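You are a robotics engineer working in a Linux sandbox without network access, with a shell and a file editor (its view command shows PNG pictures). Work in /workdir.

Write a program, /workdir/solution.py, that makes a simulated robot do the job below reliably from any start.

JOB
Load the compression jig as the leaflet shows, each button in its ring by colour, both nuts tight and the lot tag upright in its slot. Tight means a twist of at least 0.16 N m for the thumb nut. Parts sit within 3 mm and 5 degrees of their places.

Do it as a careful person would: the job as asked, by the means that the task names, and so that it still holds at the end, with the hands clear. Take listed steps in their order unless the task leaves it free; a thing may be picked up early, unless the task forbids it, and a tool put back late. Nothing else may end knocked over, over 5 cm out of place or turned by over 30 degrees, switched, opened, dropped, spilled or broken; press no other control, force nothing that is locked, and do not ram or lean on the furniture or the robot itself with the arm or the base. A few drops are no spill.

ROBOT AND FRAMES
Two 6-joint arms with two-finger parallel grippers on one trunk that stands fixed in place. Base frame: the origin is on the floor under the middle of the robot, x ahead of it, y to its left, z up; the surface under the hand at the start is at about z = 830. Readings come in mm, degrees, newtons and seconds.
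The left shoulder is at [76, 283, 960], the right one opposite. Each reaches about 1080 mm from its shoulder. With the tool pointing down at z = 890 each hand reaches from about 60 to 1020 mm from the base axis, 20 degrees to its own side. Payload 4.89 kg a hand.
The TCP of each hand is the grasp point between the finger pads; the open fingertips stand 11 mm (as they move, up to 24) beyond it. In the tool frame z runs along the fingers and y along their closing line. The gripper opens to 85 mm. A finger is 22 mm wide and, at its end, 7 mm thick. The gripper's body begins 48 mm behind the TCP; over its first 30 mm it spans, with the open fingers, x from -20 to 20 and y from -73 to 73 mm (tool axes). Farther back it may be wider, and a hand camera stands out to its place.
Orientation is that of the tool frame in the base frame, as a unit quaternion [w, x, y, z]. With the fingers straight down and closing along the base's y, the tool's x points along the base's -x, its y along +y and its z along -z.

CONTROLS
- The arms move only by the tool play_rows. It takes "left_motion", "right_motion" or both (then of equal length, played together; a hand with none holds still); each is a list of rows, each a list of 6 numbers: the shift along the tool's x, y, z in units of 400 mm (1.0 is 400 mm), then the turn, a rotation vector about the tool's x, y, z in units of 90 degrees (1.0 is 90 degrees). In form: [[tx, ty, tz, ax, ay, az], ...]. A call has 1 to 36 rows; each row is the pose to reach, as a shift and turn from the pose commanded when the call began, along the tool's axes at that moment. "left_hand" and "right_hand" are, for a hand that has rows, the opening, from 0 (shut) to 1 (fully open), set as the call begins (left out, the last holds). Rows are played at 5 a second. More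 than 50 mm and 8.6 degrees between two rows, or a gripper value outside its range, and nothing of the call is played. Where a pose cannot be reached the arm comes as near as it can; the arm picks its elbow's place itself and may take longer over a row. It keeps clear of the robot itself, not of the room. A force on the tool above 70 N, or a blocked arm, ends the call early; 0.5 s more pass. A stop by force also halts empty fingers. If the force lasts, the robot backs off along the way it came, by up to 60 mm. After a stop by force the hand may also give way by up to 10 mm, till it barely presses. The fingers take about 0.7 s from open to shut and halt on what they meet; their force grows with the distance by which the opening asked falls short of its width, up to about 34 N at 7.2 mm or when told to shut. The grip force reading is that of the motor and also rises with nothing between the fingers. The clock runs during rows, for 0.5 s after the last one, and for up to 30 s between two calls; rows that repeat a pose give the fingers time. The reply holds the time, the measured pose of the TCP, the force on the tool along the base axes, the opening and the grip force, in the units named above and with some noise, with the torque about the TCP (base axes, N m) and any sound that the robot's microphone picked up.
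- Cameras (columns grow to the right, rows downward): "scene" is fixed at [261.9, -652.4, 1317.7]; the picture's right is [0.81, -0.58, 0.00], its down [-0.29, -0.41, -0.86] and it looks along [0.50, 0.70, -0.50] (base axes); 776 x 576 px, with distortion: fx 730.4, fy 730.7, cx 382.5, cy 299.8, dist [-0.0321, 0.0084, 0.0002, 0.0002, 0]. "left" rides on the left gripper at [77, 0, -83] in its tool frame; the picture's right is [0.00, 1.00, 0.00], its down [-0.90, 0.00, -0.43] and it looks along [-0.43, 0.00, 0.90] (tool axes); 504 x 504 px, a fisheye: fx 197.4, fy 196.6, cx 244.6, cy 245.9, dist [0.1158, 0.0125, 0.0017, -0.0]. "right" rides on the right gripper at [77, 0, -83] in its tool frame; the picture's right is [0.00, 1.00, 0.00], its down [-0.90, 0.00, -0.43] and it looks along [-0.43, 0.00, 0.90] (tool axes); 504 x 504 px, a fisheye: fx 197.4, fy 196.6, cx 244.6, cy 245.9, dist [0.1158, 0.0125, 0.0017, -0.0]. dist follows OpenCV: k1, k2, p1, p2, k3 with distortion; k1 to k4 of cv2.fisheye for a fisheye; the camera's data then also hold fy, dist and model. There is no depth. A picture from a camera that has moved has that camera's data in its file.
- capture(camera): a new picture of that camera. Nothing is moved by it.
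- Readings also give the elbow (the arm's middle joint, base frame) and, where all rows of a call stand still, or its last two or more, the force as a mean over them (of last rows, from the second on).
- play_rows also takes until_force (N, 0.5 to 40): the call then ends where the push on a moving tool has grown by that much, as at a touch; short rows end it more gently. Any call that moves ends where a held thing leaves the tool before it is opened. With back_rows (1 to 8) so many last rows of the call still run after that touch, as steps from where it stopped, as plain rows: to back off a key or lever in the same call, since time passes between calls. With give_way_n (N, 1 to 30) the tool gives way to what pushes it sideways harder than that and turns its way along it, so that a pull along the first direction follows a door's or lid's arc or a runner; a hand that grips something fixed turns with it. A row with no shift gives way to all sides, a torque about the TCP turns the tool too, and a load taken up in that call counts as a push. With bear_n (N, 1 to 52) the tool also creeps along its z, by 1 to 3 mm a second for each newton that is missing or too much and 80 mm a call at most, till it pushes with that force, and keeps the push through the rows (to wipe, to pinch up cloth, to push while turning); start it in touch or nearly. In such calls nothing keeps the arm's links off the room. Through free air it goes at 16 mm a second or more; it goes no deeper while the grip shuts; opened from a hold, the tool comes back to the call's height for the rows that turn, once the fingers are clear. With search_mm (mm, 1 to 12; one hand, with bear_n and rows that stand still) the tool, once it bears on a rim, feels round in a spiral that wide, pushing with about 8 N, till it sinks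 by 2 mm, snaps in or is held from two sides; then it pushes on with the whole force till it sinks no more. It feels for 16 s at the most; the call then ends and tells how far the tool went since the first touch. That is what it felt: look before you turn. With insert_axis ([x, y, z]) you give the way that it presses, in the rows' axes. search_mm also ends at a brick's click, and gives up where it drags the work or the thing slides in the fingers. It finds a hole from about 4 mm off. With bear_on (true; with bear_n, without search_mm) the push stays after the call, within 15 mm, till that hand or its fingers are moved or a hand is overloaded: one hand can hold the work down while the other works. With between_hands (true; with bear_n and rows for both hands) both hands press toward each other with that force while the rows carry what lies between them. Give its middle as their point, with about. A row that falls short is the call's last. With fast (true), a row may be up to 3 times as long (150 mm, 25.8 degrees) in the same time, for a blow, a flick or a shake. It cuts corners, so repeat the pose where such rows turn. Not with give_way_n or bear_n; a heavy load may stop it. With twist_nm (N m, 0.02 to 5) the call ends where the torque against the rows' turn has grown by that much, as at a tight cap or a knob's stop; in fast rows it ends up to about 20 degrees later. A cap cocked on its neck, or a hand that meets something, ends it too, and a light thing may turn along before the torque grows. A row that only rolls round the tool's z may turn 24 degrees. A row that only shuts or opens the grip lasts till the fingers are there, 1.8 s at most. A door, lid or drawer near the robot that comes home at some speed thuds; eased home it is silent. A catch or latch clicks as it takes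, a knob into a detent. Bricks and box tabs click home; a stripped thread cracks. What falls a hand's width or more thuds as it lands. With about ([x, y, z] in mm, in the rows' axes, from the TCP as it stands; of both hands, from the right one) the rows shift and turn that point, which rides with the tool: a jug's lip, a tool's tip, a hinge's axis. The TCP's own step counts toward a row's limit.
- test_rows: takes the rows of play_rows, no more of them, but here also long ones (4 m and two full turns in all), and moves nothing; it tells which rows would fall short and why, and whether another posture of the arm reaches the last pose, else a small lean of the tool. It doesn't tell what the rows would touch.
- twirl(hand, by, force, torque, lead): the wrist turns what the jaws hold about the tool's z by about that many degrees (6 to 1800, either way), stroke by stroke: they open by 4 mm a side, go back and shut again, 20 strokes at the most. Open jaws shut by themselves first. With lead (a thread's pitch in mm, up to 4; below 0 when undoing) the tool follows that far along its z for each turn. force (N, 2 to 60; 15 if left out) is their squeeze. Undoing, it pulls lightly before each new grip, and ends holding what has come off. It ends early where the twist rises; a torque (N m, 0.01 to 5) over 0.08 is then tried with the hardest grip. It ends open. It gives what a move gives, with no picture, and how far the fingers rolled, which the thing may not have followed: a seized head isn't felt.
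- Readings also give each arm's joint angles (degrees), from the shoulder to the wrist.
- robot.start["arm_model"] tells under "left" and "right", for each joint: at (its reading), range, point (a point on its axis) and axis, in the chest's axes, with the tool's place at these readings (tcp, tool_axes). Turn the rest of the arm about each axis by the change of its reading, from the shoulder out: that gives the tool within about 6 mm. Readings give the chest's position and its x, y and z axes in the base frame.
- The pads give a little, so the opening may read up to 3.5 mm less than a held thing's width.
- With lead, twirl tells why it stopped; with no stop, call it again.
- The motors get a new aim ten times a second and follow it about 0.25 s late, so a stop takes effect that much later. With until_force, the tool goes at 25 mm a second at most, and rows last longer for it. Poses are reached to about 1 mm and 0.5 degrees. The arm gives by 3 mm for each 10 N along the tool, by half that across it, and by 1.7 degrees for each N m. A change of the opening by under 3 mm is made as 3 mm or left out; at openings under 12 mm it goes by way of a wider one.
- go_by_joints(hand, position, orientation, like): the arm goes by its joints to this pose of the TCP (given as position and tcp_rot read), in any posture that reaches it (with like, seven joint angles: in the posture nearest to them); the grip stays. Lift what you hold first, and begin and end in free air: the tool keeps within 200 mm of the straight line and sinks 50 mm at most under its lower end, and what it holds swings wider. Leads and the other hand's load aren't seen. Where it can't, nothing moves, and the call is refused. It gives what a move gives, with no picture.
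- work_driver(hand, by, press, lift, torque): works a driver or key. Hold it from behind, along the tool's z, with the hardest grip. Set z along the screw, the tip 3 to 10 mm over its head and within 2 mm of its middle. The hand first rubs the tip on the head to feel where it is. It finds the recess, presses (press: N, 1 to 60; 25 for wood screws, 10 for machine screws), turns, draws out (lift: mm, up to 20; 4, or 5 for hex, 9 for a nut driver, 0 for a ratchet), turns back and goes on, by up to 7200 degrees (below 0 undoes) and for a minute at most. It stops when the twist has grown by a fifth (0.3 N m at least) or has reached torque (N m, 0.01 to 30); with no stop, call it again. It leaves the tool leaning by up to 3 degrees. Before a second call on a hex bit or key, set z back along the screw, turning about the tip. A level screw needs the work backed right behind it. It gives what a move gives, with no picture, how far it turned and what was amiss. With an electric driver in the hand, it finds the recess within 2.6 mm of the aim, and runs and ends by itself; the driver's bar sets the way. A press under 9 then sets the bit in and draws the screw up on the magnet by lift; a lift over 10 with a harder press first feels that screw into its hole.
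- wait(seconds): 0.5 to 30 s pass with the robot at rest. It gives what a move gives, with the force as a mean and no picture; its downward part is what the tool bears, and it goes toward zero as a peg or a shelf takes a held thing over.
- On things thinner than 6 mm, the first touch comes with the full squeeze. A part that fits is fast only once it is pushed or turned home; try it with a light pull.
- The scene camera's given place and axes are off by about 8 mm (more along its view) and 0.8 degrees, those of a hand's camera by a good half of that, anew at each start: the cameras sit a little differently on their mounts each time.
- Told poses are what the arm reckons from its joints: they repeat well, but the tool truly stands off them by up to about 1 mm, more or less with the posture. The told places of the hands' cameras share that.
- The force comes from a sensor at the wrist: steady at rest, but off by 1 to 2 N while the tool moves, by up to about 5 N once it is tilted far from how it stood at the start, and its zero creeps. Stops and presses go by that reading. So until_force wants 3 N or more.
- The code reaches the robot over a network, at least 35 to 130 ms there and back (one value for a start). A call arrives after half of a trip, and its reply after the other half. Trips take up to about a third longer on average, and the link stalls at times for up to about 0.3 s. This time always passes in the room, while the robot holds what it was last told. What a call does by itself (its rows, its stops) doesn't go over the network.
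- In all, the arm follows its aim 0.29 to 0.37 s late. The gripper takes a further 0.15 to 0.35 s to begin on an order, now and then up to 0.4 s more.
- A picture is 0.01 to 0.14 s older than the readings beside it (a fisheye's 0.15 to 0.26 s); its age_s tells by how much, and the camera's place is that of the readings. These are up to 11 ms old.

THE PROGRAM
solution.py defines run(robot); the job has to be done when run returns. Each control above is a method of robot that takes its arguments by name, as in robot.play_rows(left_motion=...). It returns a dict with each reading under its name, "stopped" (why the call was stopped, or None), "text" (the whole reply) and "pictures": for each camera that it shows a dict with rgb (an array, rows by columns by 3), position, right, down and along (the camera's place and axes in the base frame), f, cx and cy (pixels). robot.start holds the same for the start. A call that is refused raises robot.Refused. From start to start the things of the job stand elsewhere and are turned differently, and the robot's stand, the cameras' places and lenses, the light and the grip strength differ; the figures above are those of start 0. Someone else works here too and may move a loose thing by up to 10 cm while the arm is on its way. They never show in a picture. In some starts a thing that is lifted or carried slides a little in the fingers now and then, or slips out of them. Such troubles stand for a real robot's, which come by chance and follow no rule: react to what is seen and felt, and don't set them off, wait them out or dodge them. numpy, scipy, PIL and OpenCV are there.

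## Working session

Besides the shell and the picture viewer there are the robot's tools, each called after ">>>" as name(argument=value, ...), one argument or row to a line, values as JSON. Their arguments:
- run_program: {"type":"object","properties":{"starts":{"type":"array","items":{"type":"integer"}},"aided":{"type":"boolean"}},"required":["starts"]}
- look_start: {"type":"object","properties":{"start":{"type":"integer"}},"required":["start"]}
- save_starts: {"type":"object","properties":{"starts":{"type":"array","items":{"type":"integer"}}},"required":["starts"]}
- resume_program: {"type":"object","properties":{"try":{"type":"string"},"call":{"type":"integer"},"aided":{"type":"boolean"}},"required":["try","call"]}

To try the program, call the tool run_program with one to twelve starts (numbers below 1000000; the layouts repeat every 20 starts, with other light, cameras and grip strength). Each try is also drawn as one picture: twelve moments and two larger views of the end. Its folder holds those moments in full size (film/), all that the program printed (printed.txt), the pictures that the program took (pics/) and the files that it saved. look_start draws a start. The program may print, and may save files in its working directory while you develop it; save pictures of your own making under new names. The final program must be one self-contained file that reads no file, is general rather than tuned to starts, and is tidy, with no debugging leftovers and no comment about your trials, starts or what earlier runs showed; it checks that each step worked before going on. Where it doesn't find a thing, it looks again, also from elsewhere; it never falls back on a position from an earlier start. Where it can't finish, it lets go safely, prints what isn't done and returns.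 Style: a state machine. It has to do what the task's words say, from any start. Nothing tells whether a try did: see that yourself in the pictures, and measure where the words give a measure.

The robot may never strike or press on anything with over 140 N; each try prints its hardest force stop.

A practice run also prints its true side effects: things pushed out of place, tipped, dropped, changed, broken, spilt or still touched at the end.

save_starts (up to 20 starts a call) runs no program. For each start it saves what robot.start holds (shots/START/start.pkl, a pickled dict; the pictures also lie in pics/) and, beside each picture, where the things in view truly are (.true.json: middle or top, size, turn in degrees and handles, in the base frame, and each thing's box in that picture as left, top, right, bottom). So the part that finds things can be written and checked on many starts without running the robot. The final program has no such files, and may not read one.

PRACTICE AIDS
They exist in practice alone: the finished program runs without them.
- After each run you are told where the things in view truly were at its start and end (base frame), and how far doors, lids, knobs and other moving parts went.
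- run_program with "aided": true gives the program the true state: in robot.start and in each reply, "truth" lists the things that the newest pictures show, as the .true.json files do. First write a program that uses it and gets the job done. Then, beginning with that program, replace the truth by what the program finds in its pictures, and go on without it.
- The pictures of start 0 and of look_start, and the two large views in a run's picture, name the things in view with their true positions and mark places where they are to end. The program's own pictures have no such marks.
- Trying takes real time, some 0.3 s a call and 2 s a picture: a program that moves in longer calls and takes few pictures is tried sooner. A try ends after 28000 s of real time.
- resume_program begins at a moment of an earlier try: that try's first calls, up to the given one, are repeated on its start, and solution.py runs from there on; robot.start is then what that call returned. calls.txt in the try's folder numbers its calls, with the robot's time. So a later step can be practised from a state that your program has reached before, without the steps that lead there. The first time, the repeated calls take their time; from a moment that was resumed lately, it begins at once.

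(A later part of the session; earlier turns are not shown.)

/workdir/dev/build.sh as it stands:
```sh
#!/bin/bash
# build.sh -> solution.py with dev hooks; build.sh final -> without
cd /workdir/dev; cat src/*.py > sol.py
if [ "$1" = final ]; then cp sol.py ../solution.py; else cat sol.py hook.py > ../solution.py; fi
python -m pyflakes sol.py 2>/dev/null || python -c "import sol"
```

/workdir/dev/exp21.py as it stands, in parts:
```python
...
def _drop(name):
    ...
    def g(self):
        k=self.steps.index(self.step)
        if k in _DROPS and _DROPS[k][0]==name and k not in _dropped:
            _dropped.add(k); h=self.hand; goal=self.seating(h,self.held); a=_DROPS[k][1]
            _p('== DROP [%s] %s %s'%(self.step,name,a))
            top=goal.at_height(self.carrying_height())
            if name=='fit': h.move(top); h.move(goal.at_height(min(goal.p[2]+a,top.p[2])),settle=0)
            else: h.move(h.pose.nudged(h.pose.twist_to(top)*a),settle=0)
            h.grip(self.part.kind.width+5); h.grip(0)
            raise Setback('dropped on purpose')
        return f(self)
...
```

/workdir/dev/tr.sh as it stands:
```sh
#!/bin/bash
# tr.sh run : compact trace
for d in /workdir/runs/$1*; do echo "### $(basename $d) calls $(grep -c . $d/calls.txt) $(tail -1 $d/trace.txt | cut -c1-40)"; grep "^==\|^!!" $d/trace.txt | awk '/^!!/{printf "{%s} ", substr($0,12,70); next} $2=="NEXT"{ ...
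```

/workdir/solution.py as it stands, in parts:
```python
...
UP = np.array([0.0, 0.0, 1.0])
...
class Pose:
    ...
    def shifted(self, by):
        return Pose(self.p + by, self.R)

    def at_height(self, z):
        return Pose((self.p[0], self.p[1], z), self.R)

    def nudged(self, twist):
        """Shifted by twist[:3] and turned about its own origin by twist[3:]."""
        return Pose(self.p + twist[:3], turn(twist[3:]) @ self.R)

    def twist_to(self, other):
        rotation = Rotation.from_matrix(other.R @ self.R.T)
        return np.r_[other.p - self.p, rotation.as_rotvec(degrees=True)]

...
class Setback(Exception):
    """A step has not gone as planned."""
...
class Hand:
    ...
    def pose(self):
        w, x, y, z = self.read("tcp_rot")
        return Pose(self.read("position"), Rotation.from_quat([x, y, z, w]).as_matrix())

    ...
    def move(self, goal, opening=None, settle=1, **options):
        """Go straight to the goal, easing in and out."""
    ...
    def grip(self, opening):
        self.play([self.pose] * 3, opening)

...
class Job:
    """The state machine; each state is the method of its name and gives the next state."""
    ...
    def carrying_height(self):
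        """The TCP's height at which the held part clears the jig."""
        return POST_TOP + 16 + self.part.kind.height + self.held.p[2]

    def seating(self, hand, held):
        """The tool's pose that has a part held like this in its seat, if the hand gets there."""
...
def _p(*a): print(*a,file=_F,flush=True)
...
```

>>> resume_program(
  try="066_start132",
  call=242,
  aided=true,
)

```text
start 132: the program ran to its end; ended at 1441 s after 255 calls; force stops 0; side effects: none; picture: runs/067_start132/film.png
truly, at the start (base frame, mm): compression jig middle [649.0, -2.0, 865.0], turned 88.0 degrees; steel spacer middle [503.0, 361.0, 835.0], turned 114.0 degrees; steel spacer middle [694.0, 358.0, 839.0], turned 155.0 degrees; test button middle [754.0, 240.0, 844.0], turned -90.0 degrees; test button middle [604.0, 235.0, 844.0], turned 162.0 degrees; test button middle [624.0, 422.0, 836.0], turned 142.0 degrees; platen middle [654.0, -230.0, 850.0], turned -90.0 degrees; steel spacer middle [636.0, 124.0, 839.0], turned -1.0 degrees; steel spacer middle [786.0, 76.0, 835.0], turned -127.0 degrees; test button middle [589.0, 160.0, 842.0], turned 50.0 degrees; test button middle [754.0, 175.0, 844.0], turned -90.0 degrees; test button middle [817.0, 369.0, 836.0], turned 168.0 degrees; platen middle [742.0, -230.0, 850.0], turned -90.0 degrees; lot tag middle [750.0, -355.0, 859.0], turned 0.0 degrees; thumb nut middle [536.0, -258.0, 838.0], turned 145.0 degrees; thumb nut middle [722.0, -447.0, 838.0], turned 162.0 degrees
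truly, at the end (base frame, mm): compression jig middle [649.0, -2.0, 865.0], turned 88.0 degrees; steel spacer middle [651.0, 65.0, 873.0], turned -77.0 degrees; platen middle [649.0, -2.0, 864.0], turned -92.0 degrees; steel spacer middle [647.0, -68.0, 873.0], turned 9.0 degrees; steel spacer middle [651.0, 65.0, 853.0], turned -69.0 degrees; test button middle [648.0, -37.0, 875.0], turned 135.0 degrees; test button middle [649.0, 0.0, 875.0], turned -13.0 degrees; test button middle [650.0, 35.0, 875.0], turned -164.0 degrees; platen middle [648.0, -2.0, 885.0], turned 88.0 degrees; lot tag middle [693.0, -65.0, 869.0], turned 88.0 degrees; thumb nut middle [647.0, -68.0, 898.0], turned 105.0 degrees; thumb nut middle [651.0, 64.0, 898.0], turned 142.0 degrees; parts board middle [690.0, -255.0, 840.0], turned -90.0 degrees; parts board middle [690.0, 240.0, 834.0], turned -90.0 degrees
spacer at +66 mm, 20 mm over the base: something is in the way of the fingers
spacer at +66 mm, 20 mm over the base: something is in the way of the fingers
```

```bash
cd /workdir; sed -n 1,75p runs/067_start132/trace.txt | cut -c1-190
```

```text
   1 wait r [ 431.  -400.1 1078.5] w 85.3 F [-0.5  0.6 -0.3]   
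== NEXT [None] view 0 cpu 1
== FIND [spacer at +66 mm, 20 mm over the base] view 0 cpu 1
== SEARCH [spacer at +66 mm, 20 mm over the base] view 0 cpu 1
   2 play_ l [ 500.2  229.9 1010. ] w 85.3 F [-0.8 -0.5 -0.3]   
   4 play_ l [ 600.2  230.4 1009.8] w 85.3 F [-0.9 -0.1  0. ]   
   6 play_ l [ 599.3  240.  1010.2] w 85.3 F [-0.7 -0.8 -0.2]   
   8 play_ l [ 599.8  250.1 1010.3] w 85.3 F [-0.7 -0.5  0. ]   
   10 play_ l [ 500.5  249.6 1009.9] w 85.3 F [-0.9 -0.3 -0.3]   
  jig [648.3  -0.9 848. ] 88.14
  stock spacer  [584.5 195.6 834.3] tilt 0 yaw -1.4 s 0.78
  stock button red [588.7 160.3 840.1] tilt 22 yaw -0.0 s 0.70
  stock button yellow [753.4 175.8 843.9] tilt 0 yaw -2.6 s 0.70
== NEXT [spacer at +66 mm, 20 mm over the base] view 5 cpu 6
== FIND [spacer at +66 mm, 20 mm over the base] view 5 cpu 6
   12 play_ l [584.5 195.4 966.1] w 85.3 F [-1.2 -0.6  0. ]   
   14 play_ l [585.  195.5 966.3] w 85.3 F [-1.  -0.7  0. ]   
    identify_round -> spacer  [584.2 195.5 834.2] tilt 0 yaw -1.4 s 0.70
== PICK [spacer at +66 mm, 20 mm over the base] view 7 cpu 7
   16 play_ l [584.8 195.9 966.3] w 85.3 F [-1.2 -0.4 -0.2]   
   17 play_ l [584.2 195.5 966. ] w 34.3 F [-1.1 -0.6  0. ]   
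   18 play_ l [584.8 195.4 861.1] w 34.3 F [-1.  -0.5  0. ] {'until_force': 4.0}  TOUCH
!! SETBACK something is in the way of the fingers
== RECOVER [spacer at +66 mm, 20 mm over the base] view 7 cpu 7
   19 play_ l [584.6 195.7 966. ] w 34.3 F [-1.  -0.4 -0.3]   
== FIND [spacer at +66 mm, 20 mm over the base] view 7 cpu 7
   20 play_ l [584.6 195.6 965.9] w 85.3 F [-1.  -0.6 -0.6]   
   22 play_ l [584.6 195.5 966.2] w 85.3 F [-0.9 -0.7 -0.5]   
    identify_round -> spacer  [584.4 196.  834.2] tilt 0 yaw 3.9 s 0.67
== PICK [spacer at +66 mm, 20 mm over the base] view 9 cpu 7
   24 play_ l [585.5 198.  965.5] w 34.3 F [-1.1 -0.8  0.1]   
   25 play_ l [586.6 198.  861. ] w 34.3 F [-1.5 -0.5  0.1] {'until_force': 4.0}  TOUCH
!! SETBACK something is in the way of the fingers
== RECOVER [spacer at +66 mm, 20 mm over the base] view 9 cpu 7
   26 play_ l [586.7 197.8 966.2] w 34.3 F [-1.2 -0.5 -0.3]   
== FIND [spacer at +66 mm, 20 mm over the base] view 9 cpu 7
   27 play_ l [584.7 196.3 966.1] w 84.7 F [-1.  -0.7 -0.2]   
   29 play_ l [584.5 196.1 966.1] w 84.7 F [-1.1 -0.4 -0.4]   
    identify_round -> spacer  [584.3 195.9 834.1] tilt 0 yaw 2.9 s 0.66
== DRAG [spacer at +66 mm, 20 mm over the base] view 11 cpu 8
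   31 play_ l [584.1 195.6 966. ] w 0.0 F [-1.1 -0.3 -0.4]   
   32 play_ l [584.3 195.4 863.1] w 0.0 F [-1.1 -0.6  0.7] {'until_force': 4.0}  TOUCH
   33 play_ l [556.5 202.3 862.9] w 0.0 F [ 0.7 -0.6  4.6] {'bear_n': 4}  
   34 play_ l [555.9 202.8 965. ] w 0.0 F [-1.1 -0.5 -0.6]   
== FIND [spacer at +66 mm, 20 mm over the base] view 11 cpu 8
   35 play_ l [555.3 204.1 965.4] w 84.7 F [-1.5 -0.6 -0.2]   
   37 play_ l [555.3 204.  965.6] w 84.7 F [-1.5 -0.2  0. ]   
    identify_round -> spacer  [555.8 203.1 834.1] tilt 0 yaw -3.3 s 0.74
== PICK [spacer at +66 mm, 20 mm over the base] view 13 cpu 8
   39 play_ l [555.7 202.6 966.2] w 34.3 F [-1.5 -0.4 -0.1]   
   40 play_ l [556.3 202.7 855.6] w 34.3 F [-1.4 -0.5  0.4] {'until_force': 4.0}  
   41 play_ l [556.3 202.8 855.6] w 19.0 F [-1.4 -0.6  0.4]   
   42 play_ l [556.3 202.7 943.2] w 19.0 F [-1.3 -0.9 -0.4]   
  held [ 0.6  0.  16.8] tilt 0.4
== CARRY [spacer at +66 mm, 20 mm over the base] view 13 cpu 9
   43 play_ l [650.3  65.6 942.5] w 19.0 F [-1.2 -0.3 -0.3]   
    locate_held -> spacer  [649.7  65.3 920.3] tilt 3 yaw 87.9 s 0.18
    jig True 0.81 [648.3  -0.9] 88.14 truth [([650.0, 66.0, 922.0], 179)]
  held [ 0.5  0.3 17.5] tilt 0.3
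== FIT [spacer at +66 mm, 20 mm over the base] view 14 cpu 9
   45 play_ l [651.1  65.4 943.4] w 19.0 F [-1.3 -0.2 -0.3]   
   46 play_ l [650.9  64.9 924.4] w 19.0 F [-1.3 -1.  -0.2] {'until_force': 4.0}  TOUCH
   47 play_ l [650.9  64.8 892.9] w 19.0 F [-1.9 -2.1  8.4] {'bear_n': 8}  
   48 play_ l [651.   64.6 893.1] w 19.0 F [-2.2 -0.6  5.2]   
   49 play_ l [651.   64.6 893.3] w 19.0 F [-1.1 -1.1  1.8] {'until_force': 4.0}  TOUCH
   50 play_ l [651.1  64.6 892.5] w 30.9 F [-1.3 -0.4  0.1]   
   51 play_ l [650.8  64.6 966.2] w 30.9 F [-1.2 -0.7 -0.1]   
== NEXT [spacer at +66 mm, 20 mm over the base] view 14 cpu 9
== FIND [red button at -36 mm, 20 mm over the base] view 14 cpu 9
   52 play_ l [589.  160.8 966.3] w 85.3 F [-1.  -0.5 -0.4]   
   54 play_ l [588.9 159.4 965.9] w 85.3 F [-1.2 -0.7  0.1]   
   56 play_ l [588.4 160.4 965.8] w 85.3 F [-1.3 -0.5  0.2]   
   58 play_ l [589.2 160.7 966.1] w 85.3 F [-1.3 -0.7  0. ]   
    identify_round -> button red [588.5 160.4 839.7] tilt 21 yaw 0.0 s 0.65
== PICK [red button at -36 mm, 20 mm over the base] view 18 cpu 9
```

```bash
cd /workdir/dev; cat > exp22.py <<'EOF'

# dev: drop parts, while moving, at random places on their way
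import os as _os
_rng=np.random.default_rng(int(_os.getcwd().split("start")[-1]))
_DROPS={int(k):float(_rng.choice([0,_rng.uniform(.05,.6)],p=[.15,.85])) for k in _rng.choice(15,7,replace=False)}
_dropped=set()
_carry=Job.carry
def _carry2(self):
    k=self.steps.index(self.step)
    if k in _DROPS and k not in _dropped:
        _dropped.add(k); h=self.hand; top=self.seating(h,self.held).at_height(self.carrying_height()); a=_DROPS[k]
        _p('== DROP [%s] %.2f'%(self.step,a))
        w=self.part.kind.width+5
        if a:
            s=h.pose; tw=s.twist_to(top)
            h.move(s.nudged(tw*a),settle=0)
            d=min(.25,90/np.linalg.norm(tw[:3]))
            h.move(s.nudged(tw*(a+d)),w,settle=0)
        else:
            h.move(h.pose.shifted(-30*UP),settle=0); h.grip(w)
        h.grip(0)
        raise Setback('dropped on purpose')
    return _carry(self)
Job.carry=_carry2
EOF
./build.sh; cat exp22.py >> ../solution.py; rm -rf src_068; cp -r src src_068
```

```text
(no output)
```

>>> run_program(
  starts=[200,201,202,203,204,205],
  aided=true,
)

```text
start 200: the program ran to its end; ended at 2204 s after 811 calls; force stops 0; side effects: none; picture: runs/068_start200/film.png
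truly, at the start (base frame, mm): compression jig middle [764.0, 113.0, 865.0], turned 171.0 degrees; steel spacer middle [878.0, 507.0, 835.0], turned 15.0 degrees; steel spacer middle [579.0, 216.0, 835.0], turned 25.0 degrees; test button middle [792.0, 414.0, 844.0], turned -121.0 degrees; test button middle [718.0, 396.0, 844.0], turned -78.0 degrees; test button middle [618.0, 437.0, 844.0], turned -105.0 degrees; platen middle [703.0, -87.0, 850.0], turned -92.0 degrees; steel spacer middle [626.0, 126.0, 835.0], turned -8.0 degrees; steel spacer middle [637.0, 181.0, 835.0], turned 152.0 degrees; test button middle [712.0, 276.0, 842.0], turned -163.0 degrees; test button middle [849.0, 331.0, 836.0], turned 19.0 degrees; test button middle [760.0, 471.0, 844.0], turned -78.0 degrees; platen middle [791.0, -89.0, 850.0], turned -92.0 degrees; lot tag middle [795.0, -215.0, 859.0], turned -2.0 degrees; thumb nut middle [541.0, -285.0, 838.0], turned -32.0 degrees; thumb nut middle [677.0, -308.0, 838.0], turned -74.0 degrees
truly, at the end (base frame, mm): compression jig middle [764.0, 113.0, 865.0], turned 171.0 degrees; steel spacer middle [699.0, 124.0, 873.0], turned 173.0 degrees; steel spacer middle [699.0, 123.0, 853.0], turned -24.0 degrees; test button middle [799.0, 108.0, 854.0], turned -60.0 degrees; test button middle [764.0, 114.0, 854.0], turned -88.0 degrees; test button middle [729.0, 118.0, 854.0], turned -45.0 degrees; platen middle [765.0, 113.0, 864.0], turned 171.0 degrees; test button middle [799.0, 108.0, 875.0], turned -133.0 degrees; test button middle [765.0, 114.0, 875.0], turned -12.0 degrees; test button middle [728.0, 118.0, 875.0], turned -87.0 degrees; platen middle [764.0, 113.0, 885.0], turned 171.0 degrees; lot tag middle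 [573.0, 208.0, 848.0], turned 0.0 degrees; thumb nut middle [829.0, 103.0, 898.0], turned -96.0 degrees; thumb nut middle [699.0, 123.0, 898.0], turned -26.0 degrees; parts board middle [711.0, 394.0, 834.0], turned -78.0 degrees
spacer at -66 mm, 0 mm over the base: dropped on purpose
spacer at -66 mm, 0 mm over the base: it does not sit right
pink button at -36 mm, 0 mm over the base: stopped in row 3 (left hand): the held thing left the tool; the commanded pose is now the measured one
pink button at -36 mm, 0 mm over the base: dropped on purpose
blue button at +36 mm, 0 mm over the base: dropped on purpose
spacer at -66 mm, 20 mm over the base: dropped on purpose
spacer at +66 mm, 20 mm over the base: dropped on purpose
red button at -36 mm, 20 mm over the base: dropped on purpose
red button at -36 mm, 20 mm over the base: it does not sit right
thumb nut at +66 mm, 41 mm over the base: dropped on purpose
lot tag at -62 mm, 0 mm over the base: stopped in row 9 (right hand): the held thing left the tool; the commanded pose is now the measured one
lot tag at -62 mm, 0 mm over the base: stopped in row 12 (right hand): the held thing left the tool; the commanded pose is now the measured one
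lot tag at -62 mm, 0 mm over the base: giving up at SEARCH
Not done: lot tag at -62 mm, 0 mm over the base

start 201: the program ran to its end; ended at 1814 s after 649 calls; force stops 0; side effects: none; picture: runs/068_start201/film.png
truly, at the start (base frame, mm): compression jig middle [710.0, -13.0, 865.0], turned 102.0 degrees; steel spacer middle [539.0, 215.0, 835.0], turned 75.0 degrees; steel spacer middle [540.0, 22.0, 835.0], turned -112.0 degrees; test button middle [810.0, 141.0, 836.0], turned -85.0 degrees; test button middle [698.0, 240.0, 844.0], turned -90.0 degrees; test button middle [632.0, 364.0, 840.0], turned 84.0 degrees; platen middle [654.0, -230.0, 850.0], turned -90.0 degrees; steel spacer middle [583.0, 30.0, 835.0], turned -162.0 degrees; steel spacer middle [793.0, 410.0, 835.0], turned -2.0 degrees; test button middle [657.0, 126.0, 843.0], turned -142.0 degrees; test button middle [742.0, 135.0, 844.0], turned 103.0 degrees; test button middle [687.0, 361.0, 841.0], turned 131.0 degrees; platen middle [742.0, -230.0, 850.0], turned -90.0 degrees; lot tag middle [750.0, -355.0, 859.0], turned 0.0 degrees; thumb nut middle [457.0, -252.0, 838.0], turned -14.0 degrees; thumb nut middle [692.0, -428.0, 838.0], turned -162.0 degrees
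truly, at the end (base frame, mm): compression jig middle [710.0, -13.0, 865.0], turned 102.0 degrees; steel spacer middle [697.0, 52.0, 873.0], turned 37.0 degrees; steel spacer middle [724.0, -78.0, 873.0], turned 98.0 degrees; platen middle [710.0, -12.0, 885.0], turned -78.0 degrees; steel spacer middle [697.0, 53.0, 853.0], turned 13.0 degrees; test button middle [717.0, -48.0, 875.0], turned 75.0 degrees; test button middle [710.0, -12.0, 875.0], turned 17.0 degrees; test button middle [703.0, 23.0, 875.0], turned -17.0 degrees; platen middle [710.0, -13.0, 864.0], turned 102.0 degrees; lot tag middle [768.0, -63.0, 869.0], turned -78.0 degrees; thumb nut middle [723.0, -77.0, 898.0], turned -74.0 degrees; thumb nut middle [697.0, 52.0, 898.0], turned -96.0 degrees; parts board middle [690.0, -255.0, 840.0], turned -90.0 degrees; parts board middle [690.0, 240.0, 834.0], turned -90.0 degrees
spacer at +66 mm, 0 mm over the base: dropped on purpose
spacer at +66 mm, 0 mm over the base: it does not sit right
pink button at -36 mm, 0 mm over the base: dropped on purpose
pink button at -36 mm, 0 mm over the base: it does not sit right
spacer at -66 mm, 20 mm over the base: dropped on purpose
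yellow button at +0 mm, 20 mm over the base: dropped on purpose
yellow button at +0 mm, 20 mm over the base: it does not sit right
platen at +0 mm, 33 mm over the base: dropped on purpose
platen at +0 mm, 33 mm over the base: it does not sit right
thumb nut at +66 mm, 41 mm over the base: dropped on purpose
lot tag at -62 mm, 0 mm over the base: dropped on purpose

start 202: the program ran to its end; ended at 1881 s after 670 calls; force stops 0; side effects: none; picture: runs/068_start202/film.png
truly, at the start (base frame, mm): compression jig middle [828.0, 187.0, 865.0], turned 171.0 degrees; steel spacer middle [592.0, 283.0, 835.0], turned 141.0 degrees; steel spacer middle [699.0, 469.0, 843.0], turned 144.0 degrees; test button middle [937.0, 433.0, 836.0], turned -107.0 degrees; test button middle [779.0, 408.0, 844.0], turned 61.0 degrees; test button middle [635.0, 486.0, 836.0], turned -96.0 degrees; platen middle [773.0, -62.0, 850.0], turned -97.0 degrees; steel spacer middle [606.0, 107.0, 835.0], turned -97.0 degrees; steel spacer middle [631.0, 47.0, 835.0], turned 75.0 degrees; test button middle [798.0, 325.0, 844.0], turned -90.0 degrees; test button middle [867.0, 352.0, 844.0], turned 5.0 degrees; test button middle [857.0, 574.0, 836.0], turned 105.0 degrees; platen middle [861.0, -72.0, 850.0], turned -97.0 degrees; lot tag middle [854.0, -197.0, 859.0], turned -7.0 degrees; thumb nut middle [722.0, -253.0, 838.0], turned -95.0 degrees; thumb nut middle [815.0, -303.0, 838.0], turned -174.0 degrees
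truly, at the end (base frame, mm): compression jig middle [828.0, 187.0, 865.0], turned 171.0 degrees; test button middle [864.0, 182.0, 854.0], turned -139.0 degrees; test button middle [828.0, 187.0, 854.0], turned -10.0 degrees; test button middle [794.0, 193.0, 854.0], turned -136.0 degrees; platen middle [829.0, 187.0, 864.0], turned 171.0 degrees; steel spacer middle [762.0, 197.0, 853.0], turned -175.0 degrees; steel spacer middle [763.0, 197.0, 873.0], turned -8.0 degrees; test button middle [865.0, 182.0, 875.0], turned -139.0 degrees; test button middle [828.0, 187.0, 875.0], turned -5.0 degrees; test button middle [792.0, 193.0, 875.0], turned 93.0 degrees; platen middle [828.0, 187.0, 885.0], turned -9.0 degrees; lot tag middle [897.0, 224.0, 869.0], turned -9.0 degrees; thumb nut middle [763.0, 197.0, 898.0], turned 146.0 degrees; thumb nut middle [893.0, 177.0, 898.0], turned -117.0 degrees; parts board middle [790.0, 390.0, 834.0], turned -90.0 degrees
spacer at +66 mm, 0 mm over the base: dropped on purpose
pink button at -36 mm, 0 mm over the base: stopped in row 7 (left hand): the held thing left the tool; the commanded pose is now the measured one
pink button at -36 mm, 0 mm over the base: it does not sit right
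white button at +0 mm, 0 mm over the base: the part is not between the fingers
white button at +0 mm, 0 mm over the base: dropped on purpose
blue button at +36 mm, 0 mm over the base: dropped on purpose
blue button at +36 mm, 0 mm over the base: it does not sit right
platen at +0 mm, 12 mm over the base: dropped on purpose
platen at +0 mm, 12 mm over the base: it does not sit right
platen at +0 mm, 33 mm over the base: dropped on purpose
platen at +0 mm, 33 mm over the base: it does not sit right
thumb nut at -66 mm, 41 mm over the base: dropped on purpose
lot tag at -62 mm, 0 mm over the base: dropped on purpose

start 203: the program ran to its end; ended at 2099 s after 755 calls; force stops 0; side effects: none; picture: runs/068_start203/film.png
truly, at the start (base frame, mm): compression jig middle [715.0, 61.0, 865.0], turned -13.0 degrees; steel spacer middle [570.0, 194.0, 835.0], turned 132.0 degrees; steel spacer middle [649.0, 217.0, 843.0], turned -133.0 degrees; test button middle [773.0, 329.0, 844.0], turned 163.0 degrees; test button middle [704.0, 317.0, 844.0], turned -100.0 degrees; test button middle [609.0, 390.0, 836.0], turned 112.0 degrees; platen middle [720.0, -151.0, 850.0], turned -92.0 degrees; steel spacer middle [575.0, 254.0, 835.0], turned 94.0 degrees; steel spacer middle [675.0, 435.0, 835.0], turned -18.0 degrees; test button middle [732.0, 197.0, 844.0], turned -176.0 degrees; test button middle [824.0, 184.0, 844.0], turned 31.0 degrees; test button middle [887.0, 363.0, 836.0], turned -179.0 degrees; platen middle [808.0, -155.0, 850.0], turned -92.0 degrees; lot tag middle [811.0, -280.0, 859.0], turned -2.0 degrees; thumb nut middle [556.0, -210.0, 838.0], turned -155.0 degrees; thumb nut middle [617.0, -293.0, 838.0],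 turned -84.0 degrees
truly, at the end (base frame, mm): compression jig middle [715.0, 61.0, 865.0], turned -13.0 degrees; test button middle [716.0, 61.0, 854.0], turned -143.0 degrees; test button middle [751.0, 53.0, 854.0], turned 78.0 degrees; platen middle [716.0, 61.0, 885.0], turned 167.0 degrees; steel spacer middle [651.0, 76.0, 873.0], turned 92.0 degrees; steel spacer middle [651.0, 75.0, 853.0], turned 9.0 degrees; test button middle [679.0, 69.0, 875.0], turned -98.0 degrees; test button middle [715.0, 61.0, 875.0], turned -12.0 degrees; test button middle [750.0, 52.0, 875.0], turned 12.0 degrees; platen middle [715.0, 61.0, 864.0], turned 167.0 degrees; lot tag middle [645.0, 30.0, 869.0], turned -13.0 degrees; thumb nut middle [651.0, 76.0, 898.0], turned -75.0 degrees; thumb nut middle [779.0, 47.0, 898.0], turned -159.0 degrees; parts board middle [740.0, 290.0, 834.0], turned -90.0 degrees
spacer at +66 mm, 0 mm over the base: dropped on purpose
spacer at +66 mm, 0 mm over the base: it does not sit right
pink button at -36 mm, 0 mm over the base: dropped on purpose
pink button at -36 mm, 0 mm over the base: it does not sit right
blue button at +36 mm, 0 mm over the base: dropped on purpose
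platen at +0 mm, 12 mm over the base: stopped in row 3 (right hand): the held thing left the tool; the commanded pose is now the measured one
spacer at -66 mm, 20 mm over the base: dropped on purpose
spacer at -66 mm, 20 mm over the base: it does not sit right
spacer at +66 mm, 20 mm over the base: dropped on purpose
spacer at +66 mm, 20 mm over the base: it does not sit right
green button at +36 mm, 20 mm over the base: dropped on purpose
thumb nut at -66 mm, 41 mm over the base: dropped on purpose
lot tag at -62 mm, 0 mm over the base: stopped in row 6 (right hand): the held thing left the tool; the commanded pose is now the measured one
lot tag at -62 mm, 0 mm over the base: something is in the way of the fingers
lot tag at -62 mm, 0 mm over the base: something is in the way of the fingers

start 204: the program ran to its end; ended at 1965 s after 723 calls; force stops 0; side effects: none; picture: runs/068_start204/film.png
truly, at the start (base frame, mm): compression jig middle [628.0, 16.0, 865.0], turned -170.0 degrees; steel spacer middle [559.0, 387.0, 835.0], turned 63.0 degrees; steel spacer middle [611.0, 303.0, 843.0], turned -98.0 degrees; test button middle [737.0, 270.0, 841.0], turned 27.0 degrees; test button middle [587.0, 202.0, 844.0], turned 92.0 degrees; test button middle [726.0, 432.0, 836.0], turned -140.0 degrees; platen middle [604.0, -180.0, 850.0], turned -90.0 degrees; steel spacer middle [772.0, 183.0, 835.0], turned -26.0 degrees; steel spacer middle [377.0, 153.0, 835.0], turned -170.0 degrees; test button middle [677.0, 127.0, 843.0], turned 83.0 degrees; test button middle [726.0, 177.0, 844.0], turned 73.0 degrees; test button middle [736.0, 339.0, 841.0], turned 45.0 degrees; platen middle [692.0, -180.0, 850.0], turned -90.0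 degrees; lot tag middle [700.0, -305.0, 859.0], turned 0.0 degrees; thumb nut middle [520.0, -392.0, 838.0], turned 87.0 degrees; thumb nut middle [584.0, -395.0, 838.0], turned -65.0 degrees
truly, at the end (base frame, mm): compression jig middle [628.0, 16.0, 865.0], turned -170.0 degrees; steel spacer middle [563.0, 5.0, 873.0], turned 85.0 degrees; steel spacer middle [563.0, 4.0, 853.0], turned -88.0 degrees; test button middle [628.0, 16.0, 854.0], turned 82.0 degrees; test button middle [592.0, 10.0, 854.0], turned 179.0 degrees; platen middle [628.0, 17.0, 885.0], turned 10.0 degrees; test button middle [664.0, 22.0, 875.0], turned -176.0 degrees; test button middle [628.0, 14.0, 875.0], turned 62.0 degrees; test button middle [593.0, 9.0, 875.0], turned 69.0 degrees; platen middle [628.0, 17.0, 864.0], turned 10.0 degrees; lot tag middle [670.0, -184.0, 856.0], turned 83.0 degrees; thumb nut middle [563.0, 4.0, 898.0], turned 48.0 degrees; thumb nut middle [693.0, 28.0, 898.0], turned -75.0 degrees; parts board middle [636.0, 240.0, 834.0], turned -87.0 degrees; parts board middle [640.0, -205.0, 840.0], turned -90.0 degrees
pink button at -36 mm, 0 mm over the base: the part is not between the fingers
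pink button at -36 mm, 0 mm over the base: dropped on purpose
platen at +0 mm, 12 mm over the base: dropped on purpose
spacer at -66 mm, 20 mm over the base: dropped on purpose
red button at -36 mm, 20 mm over the base: dropped on purpose
yellow button at +0 mm, 20 mm over the base: dropped on purpose
platen at +0 mm, 33 mm over the base: dropped on purpose
platen at +0 mm, 33 mm over the base: it does not sit right
red button at -36 mm, 20 mm over the base: it does not sit right
lot tag at -62 mm, 0 mm over the base: dropped on purpose
lot tag at -62 mm, 0 mm over the base: giving up at SEARCH
Not done: lot tag at -62 mm, 0 mm over the base

start 205: the program ran to its end; ended at 549 s after 261 calls; force stops 0; side effects: sj blue is still touched; picture: runs/068_start205/film.png
truly, at the start (base frame, mm): compression jig middle [548.0, 27.0, 865.0], turned -171.0 degrees; steel spacer middle [682.0, 219.0, 835.0], turned 119.0 degrees; steel spacer middle [713.0, 124.0, 835.0], turned 133.0 degrees; test button middle [571.0, 289.0, 844.0], turned -69.0 degrees; test button middle [514.0, 260.0, 844.0], turned -146.0 degrees; test button middle [660.0, 434.0, 836.0], turned -87.0 degrees; platen middle [563.0, -194.0, 850.0], turned -83.0 degrees; steel spacer middle [707.0, 65.0, 835.0], turned 41.0 degrees; steel spacer middle [469.0, 347.0, 843.0], turned 51.0 degrees; test button middle [542.0, 208.0, 844.0], turned -69.0 degrees; test button middle [594.0, 228.0, 844.0], turned -69.0 degrees; test button middle [518.0, 376.0, 844.0], turned -145.0 degrees; platen middle [650.0, -182.0, 850.0], turned -83.0 degrees; lot tag middle [674.0, -305.0, 859.0], turned 7.0 degrees; thumb nut middle [376.0, -157.0, 838.0], turned -52.0 degrees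; thumb nut middle [673.0, -405.0, 838.0], turned 89.0 degrees
truly, at the end (base frame, mm): compression jig middle [548.0, 27.0, 865.0], turned -171.0 degrees; steel spacer middle [483.0, 17.0, 853.0], turned 99.0 degrees; steel spacer middle [713.0, 124.0, 835.0], turned 133.0 degrees; test button middle [584.0, 33.0, 854.0], turned -66.0 degrees; test button middle [548.0, 27.0, 854.0], turned -126.0 degrees; test button middle [431.0, 400.0, 1062.0], turned -90.0 degrees; platen middle [563.0, -194.0, 850.0], turned -83.0 degrees; steel spacer middle [707.0, 65.0, 835.0], turned 41.0 degrees; steel spacer middle [613.0, 37.0, 853.0], turned 144.0 degrees; test button middle [542.0, 208.0, 844.0], turned -69.0 degrees; test button middle [594.0, 228.0, 844.0], turned -69.0 degrees; test button middle [518.0, 376.0, 844.0], turned -145.0 degrees; platen middle [650.0, -182.0, 850.0], turned -83.0 degrees; lot tag middle [674.0, -305.0, 859.0], turned 7.0 degrees; thumb nut middle [376.0, -157.0, 838.0], turned -52.0 degrees; thumb nut middle [673.0, -405.0, 838.0], turned 89.0 degrees
pink button at -36 mm, 0 mm over the base: dropped on purpose
pink button at -36 mm, 0 mm over the base: the part is not between the fingers
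blue button at +36 mm, 0 mm over the base: dropped on purpose
blue button at +36 mm, 0 mm over the base: the part has not touched down
blue button at +36 mm, 0 mm over the base: the part has not touched down
blue button at +36 mm, 0 mm over the base: the part has not touched down
blue button at +36 mm, 0 mm over the base: the part has not touched down
blue button at +36 mm, 0 mm over the base: the part has not touched down
blue button at +36 mm, 0 mm over the base: the part has not touched down
blue button at +36 mm, 0 mm over the base: the part has not touched down
blue button at +36 mm, 0 mm over the base: the part has not touched down
blue button at +36 mm, 0 mm over the base: the part has not touched down
blue button at +36 mm, 0 mm over the base: the part has not touched down
blue button at +36 mm, 0 mm over the base: the part has not touched down
blue button at +36 mm, 0 mm over the base: the part has not touched down
blue button at +36 mm, 0 mm over the base: the part has not touched down
blue button at +36 mm, 0 mm over the base: the part has not touched down
blue button at +36 mm, 0 mm over the base: giving up at RECOVER
While clearing away: the part has not touched down
Not done: blue button at +36 mm, 0 mm over the base
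Not done: platen at +0 mm, 12 mm over the base
Not done: spacer at -66 mm, 20 mm over the base
Not done: spacer at +66 mm, 20 mm over the base
Not done: red button at -36 mm, 20 mm over the base
Not done: yellow button at +0 mm, 20 mm over the base
Not done: green button at +36 mm, 20 mm over the base
Not done: platen at +0 mm, 33 mm over the base
Not done: thumb nut at -66 mm, 41 mm over the base
Not done: thumb nut at +66 mm, 41 mm over the base
Not done: lot tag at -62 mm, 0 mm over the base
```

```bash
cd /workdir; dev/tr.sh 068; grep -n "DROP \[blue" runs/068_start205/trace.txt; n=$(grep -n "DROP \[blue" runs/068_start205/trace.txt | cut -d: -f1); sed -n "$((n-8)),$((n+62))p" runs/068_start205/trace.txt | cut -c1-170
```

```text
### 068_start200 calls 811 END cpu 231
Sur | Fin Pic Dro Rec Che Sea | Fin Pic Car Fit | Fin Pic Car Fit | Fin Pic {stopped in row 3 (left hand): the held thing left the tool; the comman} Rec Sea | Fin Pic Dro Rec Sea | ok | ok | Fin Pic Dro Rec Sea | ok | ok | Fin Pic Dro Rec Sea | Fin Pic Car Fit | Fin Pic Dro Rec Sea | Fin Pic Set Fin Pic Car Fit | Fin Pic Set Fin Pic Dro Rec Che Sea | ok | ok | ok | ok | ok | Fin Pic Dro Rec Sea | Fin Pic Set Fin Sea | ok | Fin Pic Car {stopped in row 9 (right hand): the held thing left the tool; the comma} Rec Sea | Fin Pic Han {stopped in row 12 (right hand): the held thing left the tool; the comm} Rec Sea | Fin Fin Fin Sea | Fin Sea | Fin Sea | Fin Sea | Fin Fin 
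spacer at -66 mm, 0 mm over the base: it does not sit right
red button at -36 mm, 20 mm over the base: it does not sit right
lot tag at -62 mm, 0 mm over the base: giving up at SEARCH
Not done: lot tag at -62 mm, 0 mm over the base
### 068_start201 calls 649 END cpu 127
Sur | Fin Pic Car Fit | Fin Pic Dro Rec Che Sea | Fin Pic Car Fit | Fin Fin Pic Dro Rec Che Sea | ok | ok | Fin Pic Set ok | ok | Fin Pic Dro Rec Sea | Fin Pic Car Fit | Fin Pic Car Fit | Fin Pic Set ok | Fin Pic Dro Rec Che Sea | Fin Pic Set Fin Sea | ok | Fin Pic Set ok | Fin Pic Dro Rec Che Sea | ok | ok | Fin Pic Dro Rec Sea | ok | Fin Pic Dro Rec Sea | ok | Fin 
spacer at +66 mm, 0 mm over the base: it does not sit right
pink button at -36 mm, 0 mm over the base: it does not sit right
yellow button at +0 mm, 20 mm over the base: it does not sit right
platen at +0 mm, 33 mm over the base: it does not sit right
### 068_start202 calls 670 END cpu 140
Sur | Fin Pic Car Fit | Fin Pic Dro Rec Sea | Fin Pic Car Fit | Fin Pic Car {stopped in row 7 (left hand): the held thing left the tool; the comman} Rec Che Sea | ok | Fin Pic {the part is not between the fingers} Rec Sea | Fin Pic Dro Rec Sea | Fin Pic Set ok | Fin Pic Dro Rec Che Sea | ok | Fin Pic Dro Rec Che Sea | ok | Fin Pic Car Fit | Fin Pic Car Fit | ok | ok | ok | Fin Pic Dro Rec Che Sea | ok | Fin Pic Set Fin Pic Dro Rec Sea | Fin Fin Pic Set ok | Fin Fin Sea | Fin Pic Han Car Fit Tig Che | Fin Pic Dro Rec Sea | Fin Pic Han Car Fit Che | Fin 
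pink button at -36 mm, 0 mm over the base: it does not sit right
blue button at +36 mm, 0 mm over the base: it does not sit right
platen at +0 mm, 12 mm over the base: it does not sit right
platen at +0 mm, 33 mm over the base: it does not sit right
### 068_start203 calls 755 END cpu 187
Sur | Fin Pic Car Fit | Fin Pic Dro Rec Che Sea | Fin Pic Car Fit | Fin Pic Dro Rec Che Sea | ok | ok | Fin Pic Dro Rec Sea | Fin Pic Set ok | Fin Pic {stopped in row 3 (right hand): the held thing left the tool; the comma} Rec Sea | ok | Fin Pic Dro Rec Che Sea | Fin Pic Car Fit | Fin Pic Dro Rec Che Sea | Fin Pic Car Fit | ok | ok | Fin Pic Dro Rec Sea | Fin Pic Set Fin Sea | ok | ok | Fin Pic Dro Rec Sea | ok | Fin Pic Han Car Fit Tig Che | Fin Fin Pic Car {stopped in row 6 (right hand): the held thing left the tool; the comma} Rec Sea | Fin Pic {something is in the way of the fingers} Rec Fin Pic {something is in the way of the fingers} Rec Fin Dra Fin Pic Han Set Fin Pic Han Car Fit Che | Fin 
spacer at +66 mm, 0 mm over the base: it does not sit right
pink button at -36 mm, 0 mm over the base: it does not sit right
spacer at -66 mm, 20 mm over the base: it does not sit right
spacer at +66 mm, 20 mm over the base: it does not sit right
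### 068_start204 calls 723 END cpu 221
Sur | Fin Pic Car Fit | Fin Pic Car Fit | Fin Pic {the part is not between the fingers} Rec Sea | Fin Pic Dro Rec Sea | ok | ok | ok | Fin Pic Dro Rec Sea | ok | Fin Pic Dro Rec Sea | Fin Pic Car Fit | Fin Pic Car Fit | Fin Pic Set Fin Pic Dro Rec Sea | ok | Fin Pic Dro Rec Sea | Fin ok | Fin Pic Set ok | Fin Fin Pic Dro Rec Che Sea | ok | ok | ok | ok | Fin Pic Dro Rec Sea | Fin Fin Sea | Fin Sea | Fin Fin Sea | Fin Sea | Fin Sea | Fin Fin Fin 
platen at +0 mm, 33 mm over the base: it does not sit right
red button at -36 mm, 20 mm over the base: it does not sit right
lot tag at -62 mm, 0 mm over the base: giving up at SEARCH
Not done: lot tag at -62 mm, 0 mm over the base
### 068_start205 calls 261 END cpu 73
Sur | Fin Pic Car Fit | Fin Pic Car Fit | Fin Pic Dro Rec Sea | Fin Pic {the part is not between the fingers} Rec Sea | ok | ok | Fin Pic Dro Rec Sea | Fin Pic Set {the part has not touched down} Rec Set {the part has not touched down} Rec Set {the part has not touched down} Rec Set {the part has not touched down} Rec Set {the part has not touched down} Rec Set {the part has not touched down} Rec Set {the part has not touched down} Rec Set {the part has not touched down} Rec Set {the part has not touched down} Rec Set {the part has not touched down} Rec Set {the part has not touched down} Rec Set {the part has not touched down} Rec Set {the part has not touched down} Rec Set {the part has not touched down} Fin Set {the part has not touched down} 
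Not done: yellow button at +0 mm, 20 mm over the base
Not done: green button at +36 mm, 20 mm over the base
Not done: platen at +0 mm, 33 mm over the base
Not done: thumb nut at -66 mm, 41 mm over the base
Not done: thumb nut at +66 mm, 41 mm over the base
Not done: lot tag at -62 mm, 0 mm over the base
233:== DROP [blue button at +36 mm, 0 mm over the base] 0.19
   169 play_ l [658.8 435.2 966.4] w 85.2 F [ 0.9 -0.4  0.6]   
    identify_round -> button blue [658.9 434.7 836.1] tilt 0 yaw -19.5 s 0.75
== PICK [blue button at +36 mm, 0 mm over the base] view 58 cpu 58
   171 play_ l [658.6 435.3 965.2] w 42.8 F [ 1.2 -0.3 -0.5]   
   172 play_ l [658.8 434.7 855. ] w 42.8 F [ 1.  -0.7  0.7] {'until_force': 4.0}  
   173 play_ l [658.8 434.7 854.9] w 27.6 F [ 0.9 -0.4  0.5]   
   174 play_ l [658.6 433.6 942.2] w 27.6 F [ 1.  -0.1  0.1]   
  held [-0.1  0.  12.7] tilt 0.1
== DROP [blue button at +36 mm, 0 mm over the base] 0.19
   175 play_ l [631.4 357.6 942.7] w 27.6 F [ 1.2 -0.4 -0.3]   
   176 play_ l [600.7 272.  942.2] w 34.5 F [ 1.5 -0.2  0. ]   
   177 play_ l [600.7 272.1 942.3] w 0.0 F [ 1.4 -0.3  0. ]   
== RECOVER [blue button at +36 mm, 0 mm over the base] view 58 cpu 59
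   178 play_ l [600.7 272.1 942.3] w 0.0 F [ 1.1 -0.2 -0.1]   
   179 play_ l [600.7 272.1 942.3] w 40.0 F [ 1.1 -0.5  0. ]   
   180 play_ l [601.1 272.  965.8] w 40.0 F [ 1.3  0.1 -0.1]   
== SEARCH [blue button at +36 mm, 0 mm over the base] view 58 cpu 59
   181 play_ l [ 541.8  262.3 1009.8] w 85.2 F [1.5 0.1 0.9]   
   183 play_ l [ 640.5  261.7 1010.6] w 85.2 F [ 0.6 -0.7 -0.1]   
   185 play_ l [ 641.4  272.2 1010.1] w 85.2 F [ 0.9 -1.   0.1]   
   187 play_ l [ 640.8  281.7 1009.9] w 85.2 F [0.7 0.1 0.7]   
   189 play_ l [ 541.3  282.3 1009.4] w 85.2 F [ 0.9 -0.4  0.6]   
  jig [548.1  28.5 848. ] -170.88
  stock platen  [ 562.6 -193.3  848.5] tilt 0 yaw -82.8 s 0.97
  stock platen  [ 650.7 -182.1  849.4] tilt 0 yaw 97.2 s 0.95
  stock thumb nut  [ 673.7 -404.4  840.4] tilt 0 yaw 1.6 s 0.71
  stock thumb nut  [ 376.  -156.5  840.4] tilt 0 yaw -0.3 s 0.71
  stock lot tag  [ 674.6 -304.6  872.7] tilt 0 yaw 7.7 s 0.41
  stock spacer  [587.6  78.4 853.7] tilt 34 yaw -2.1 s 0.21
  stock button yellow [594.3 229.1 844. ] tilt 0 yaw -1.2 s 0.81
  stock spacer  [706.6  67.3 834.5] tilt 0 yaw -2.8 s 0.76
  stock button red [542.  208.9 844.2] tilt 0 yaw -0.2 s 0.72
  stock spacer  [712.5 125.9 834.5] tilt 0 yaw 3.1 s 0.70
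  stock button green [516.9 376.3 844.2] tilt 0 yaw -0.3 s 0.54
  stock button  [634.2 345.  844.5] tilt 90 yaw 142.6 s 0.49
== NEXT [blue button at +36 mm, 0 mm over the base] view 63 cpu 68
== FIND [blue button at +36 mm, 0 mm over the base] view 63 cpu 68
   191 play_ l [634.4 345.7 966.3] w 85.2 F [ 0.7 -0.2  0.2]   
   193 play_ l [633.8 344.7 966.4] w 85.2 F [0.9 0.3 0.3]   
   195 play_ l [634.1 345.1 966. ] w 85.2 F [ 1.2 -0.7  0.4]   
   197 play_ l [634.  345.1 965.9] w 85.2 F [ 1.2 -0.3  0.4]   
    identify_round -> button  [634.4 344.5 844.3] tilt 90 yaw 142.5 s 0.49
== PICK [blue button at +36 mm, 0 mm over the base] view 67 cpu 69
   199 play_ l [634.9 344.4 966.1] w 42.8 F [0.7 0.  0. ]   
   200 play_ l [634.  345.2 862.8] w 42.8 F [0.6 0.2 1.1] {'until_force': 4.0}  
   201 play_ l [634.5 344.8 862.7] w 27.6 F [ 1.1 -0.5  0.2]   
   202 play_ l [634.4 344.7 948.2] w 27.6 F [ 1.1 -0.1  0.1]   
  held [ 5.4  0.  18.5] tilt 89.9
== SET_ASIDE [blue button at +36 mm, 0 mm over the base] view 67 cpu 69
   203 play_ l [354.6 216.9 948.4] w 27.6 F [ 1.7 -0.4 -1.2]   
   204 play_ l [354.1 216.1 887.5] w 27.6 F [ 2.  -0.5 -1. ] {'until_force': 4.0}  
!! SETBACK the part has not touched down
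== RECOVER [blue button at +36 mm, 0 mm over the base] view 67 cpu 69
   205 play_ l [354.1 216.1 887.5] w 27.6 F [ 1.9 -0.1 -1.7]   
   206 play_ l [354.  216.5 947.5] w 27.6 F [ 2.3  0.1 -1.5]   
== SET_ASIDE [blue button at +36 mm, 0 mm over the base] view 67 cpu 69
   207 play_ l [345.3 216.6 948.5] w 27.6 F [ 1.8 -0.1 -1.2]   
   208 play_ l [344.6 217.  897.1] w 27.6 F [ 1.4 -0.1 -0.7] {'until_force': 4.0}  
!! SETBACK the part has not touched down
== RECOVER [blue button at +36 mm, 0 mm over the base] view 67 cpu 70
   209 play_ l [344.6 217.  897.2] w 27.6 F [ 1.3  0.  -0.4]   
   210 play_ l [344.1 217.5 947.5] w 27.6 F [ 2.  -0.3 -0.9]   
== SET_ASIDE [blue button at +36 mm, 0 mm over the base] view 67 cpu 70
   211 play_ l [336.3 216.5 948.2] w 27.6 F [ 2.1 -0.1 -1.2]   
   212 play_ l [336.3 216.2 904.7] w 27.6 F [ 1.6 -0.1 -0.5] {'until_force': 4.0}  
!! SETBACK the part has not touched down
== RECOVER [blue button at +36 mm, 0 mm over the base] view 67 cpu 70
   213 play_ l [336.3 216.2 904.7] w 27.6 F [ 1.6  0.  -0.3]   
   214 play_ l [335.7 216.6 948.2] w 27.6 F [ 2.4 -0.3 -1.5]   
== SET_ASIDE [blue button at +36 mm, 0 mm over the base] view 67 cpu 70
   215 play_ l [326.9 217.8 947.8] w 27.6 F [ 2.  -0.8 -1.5]   
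```

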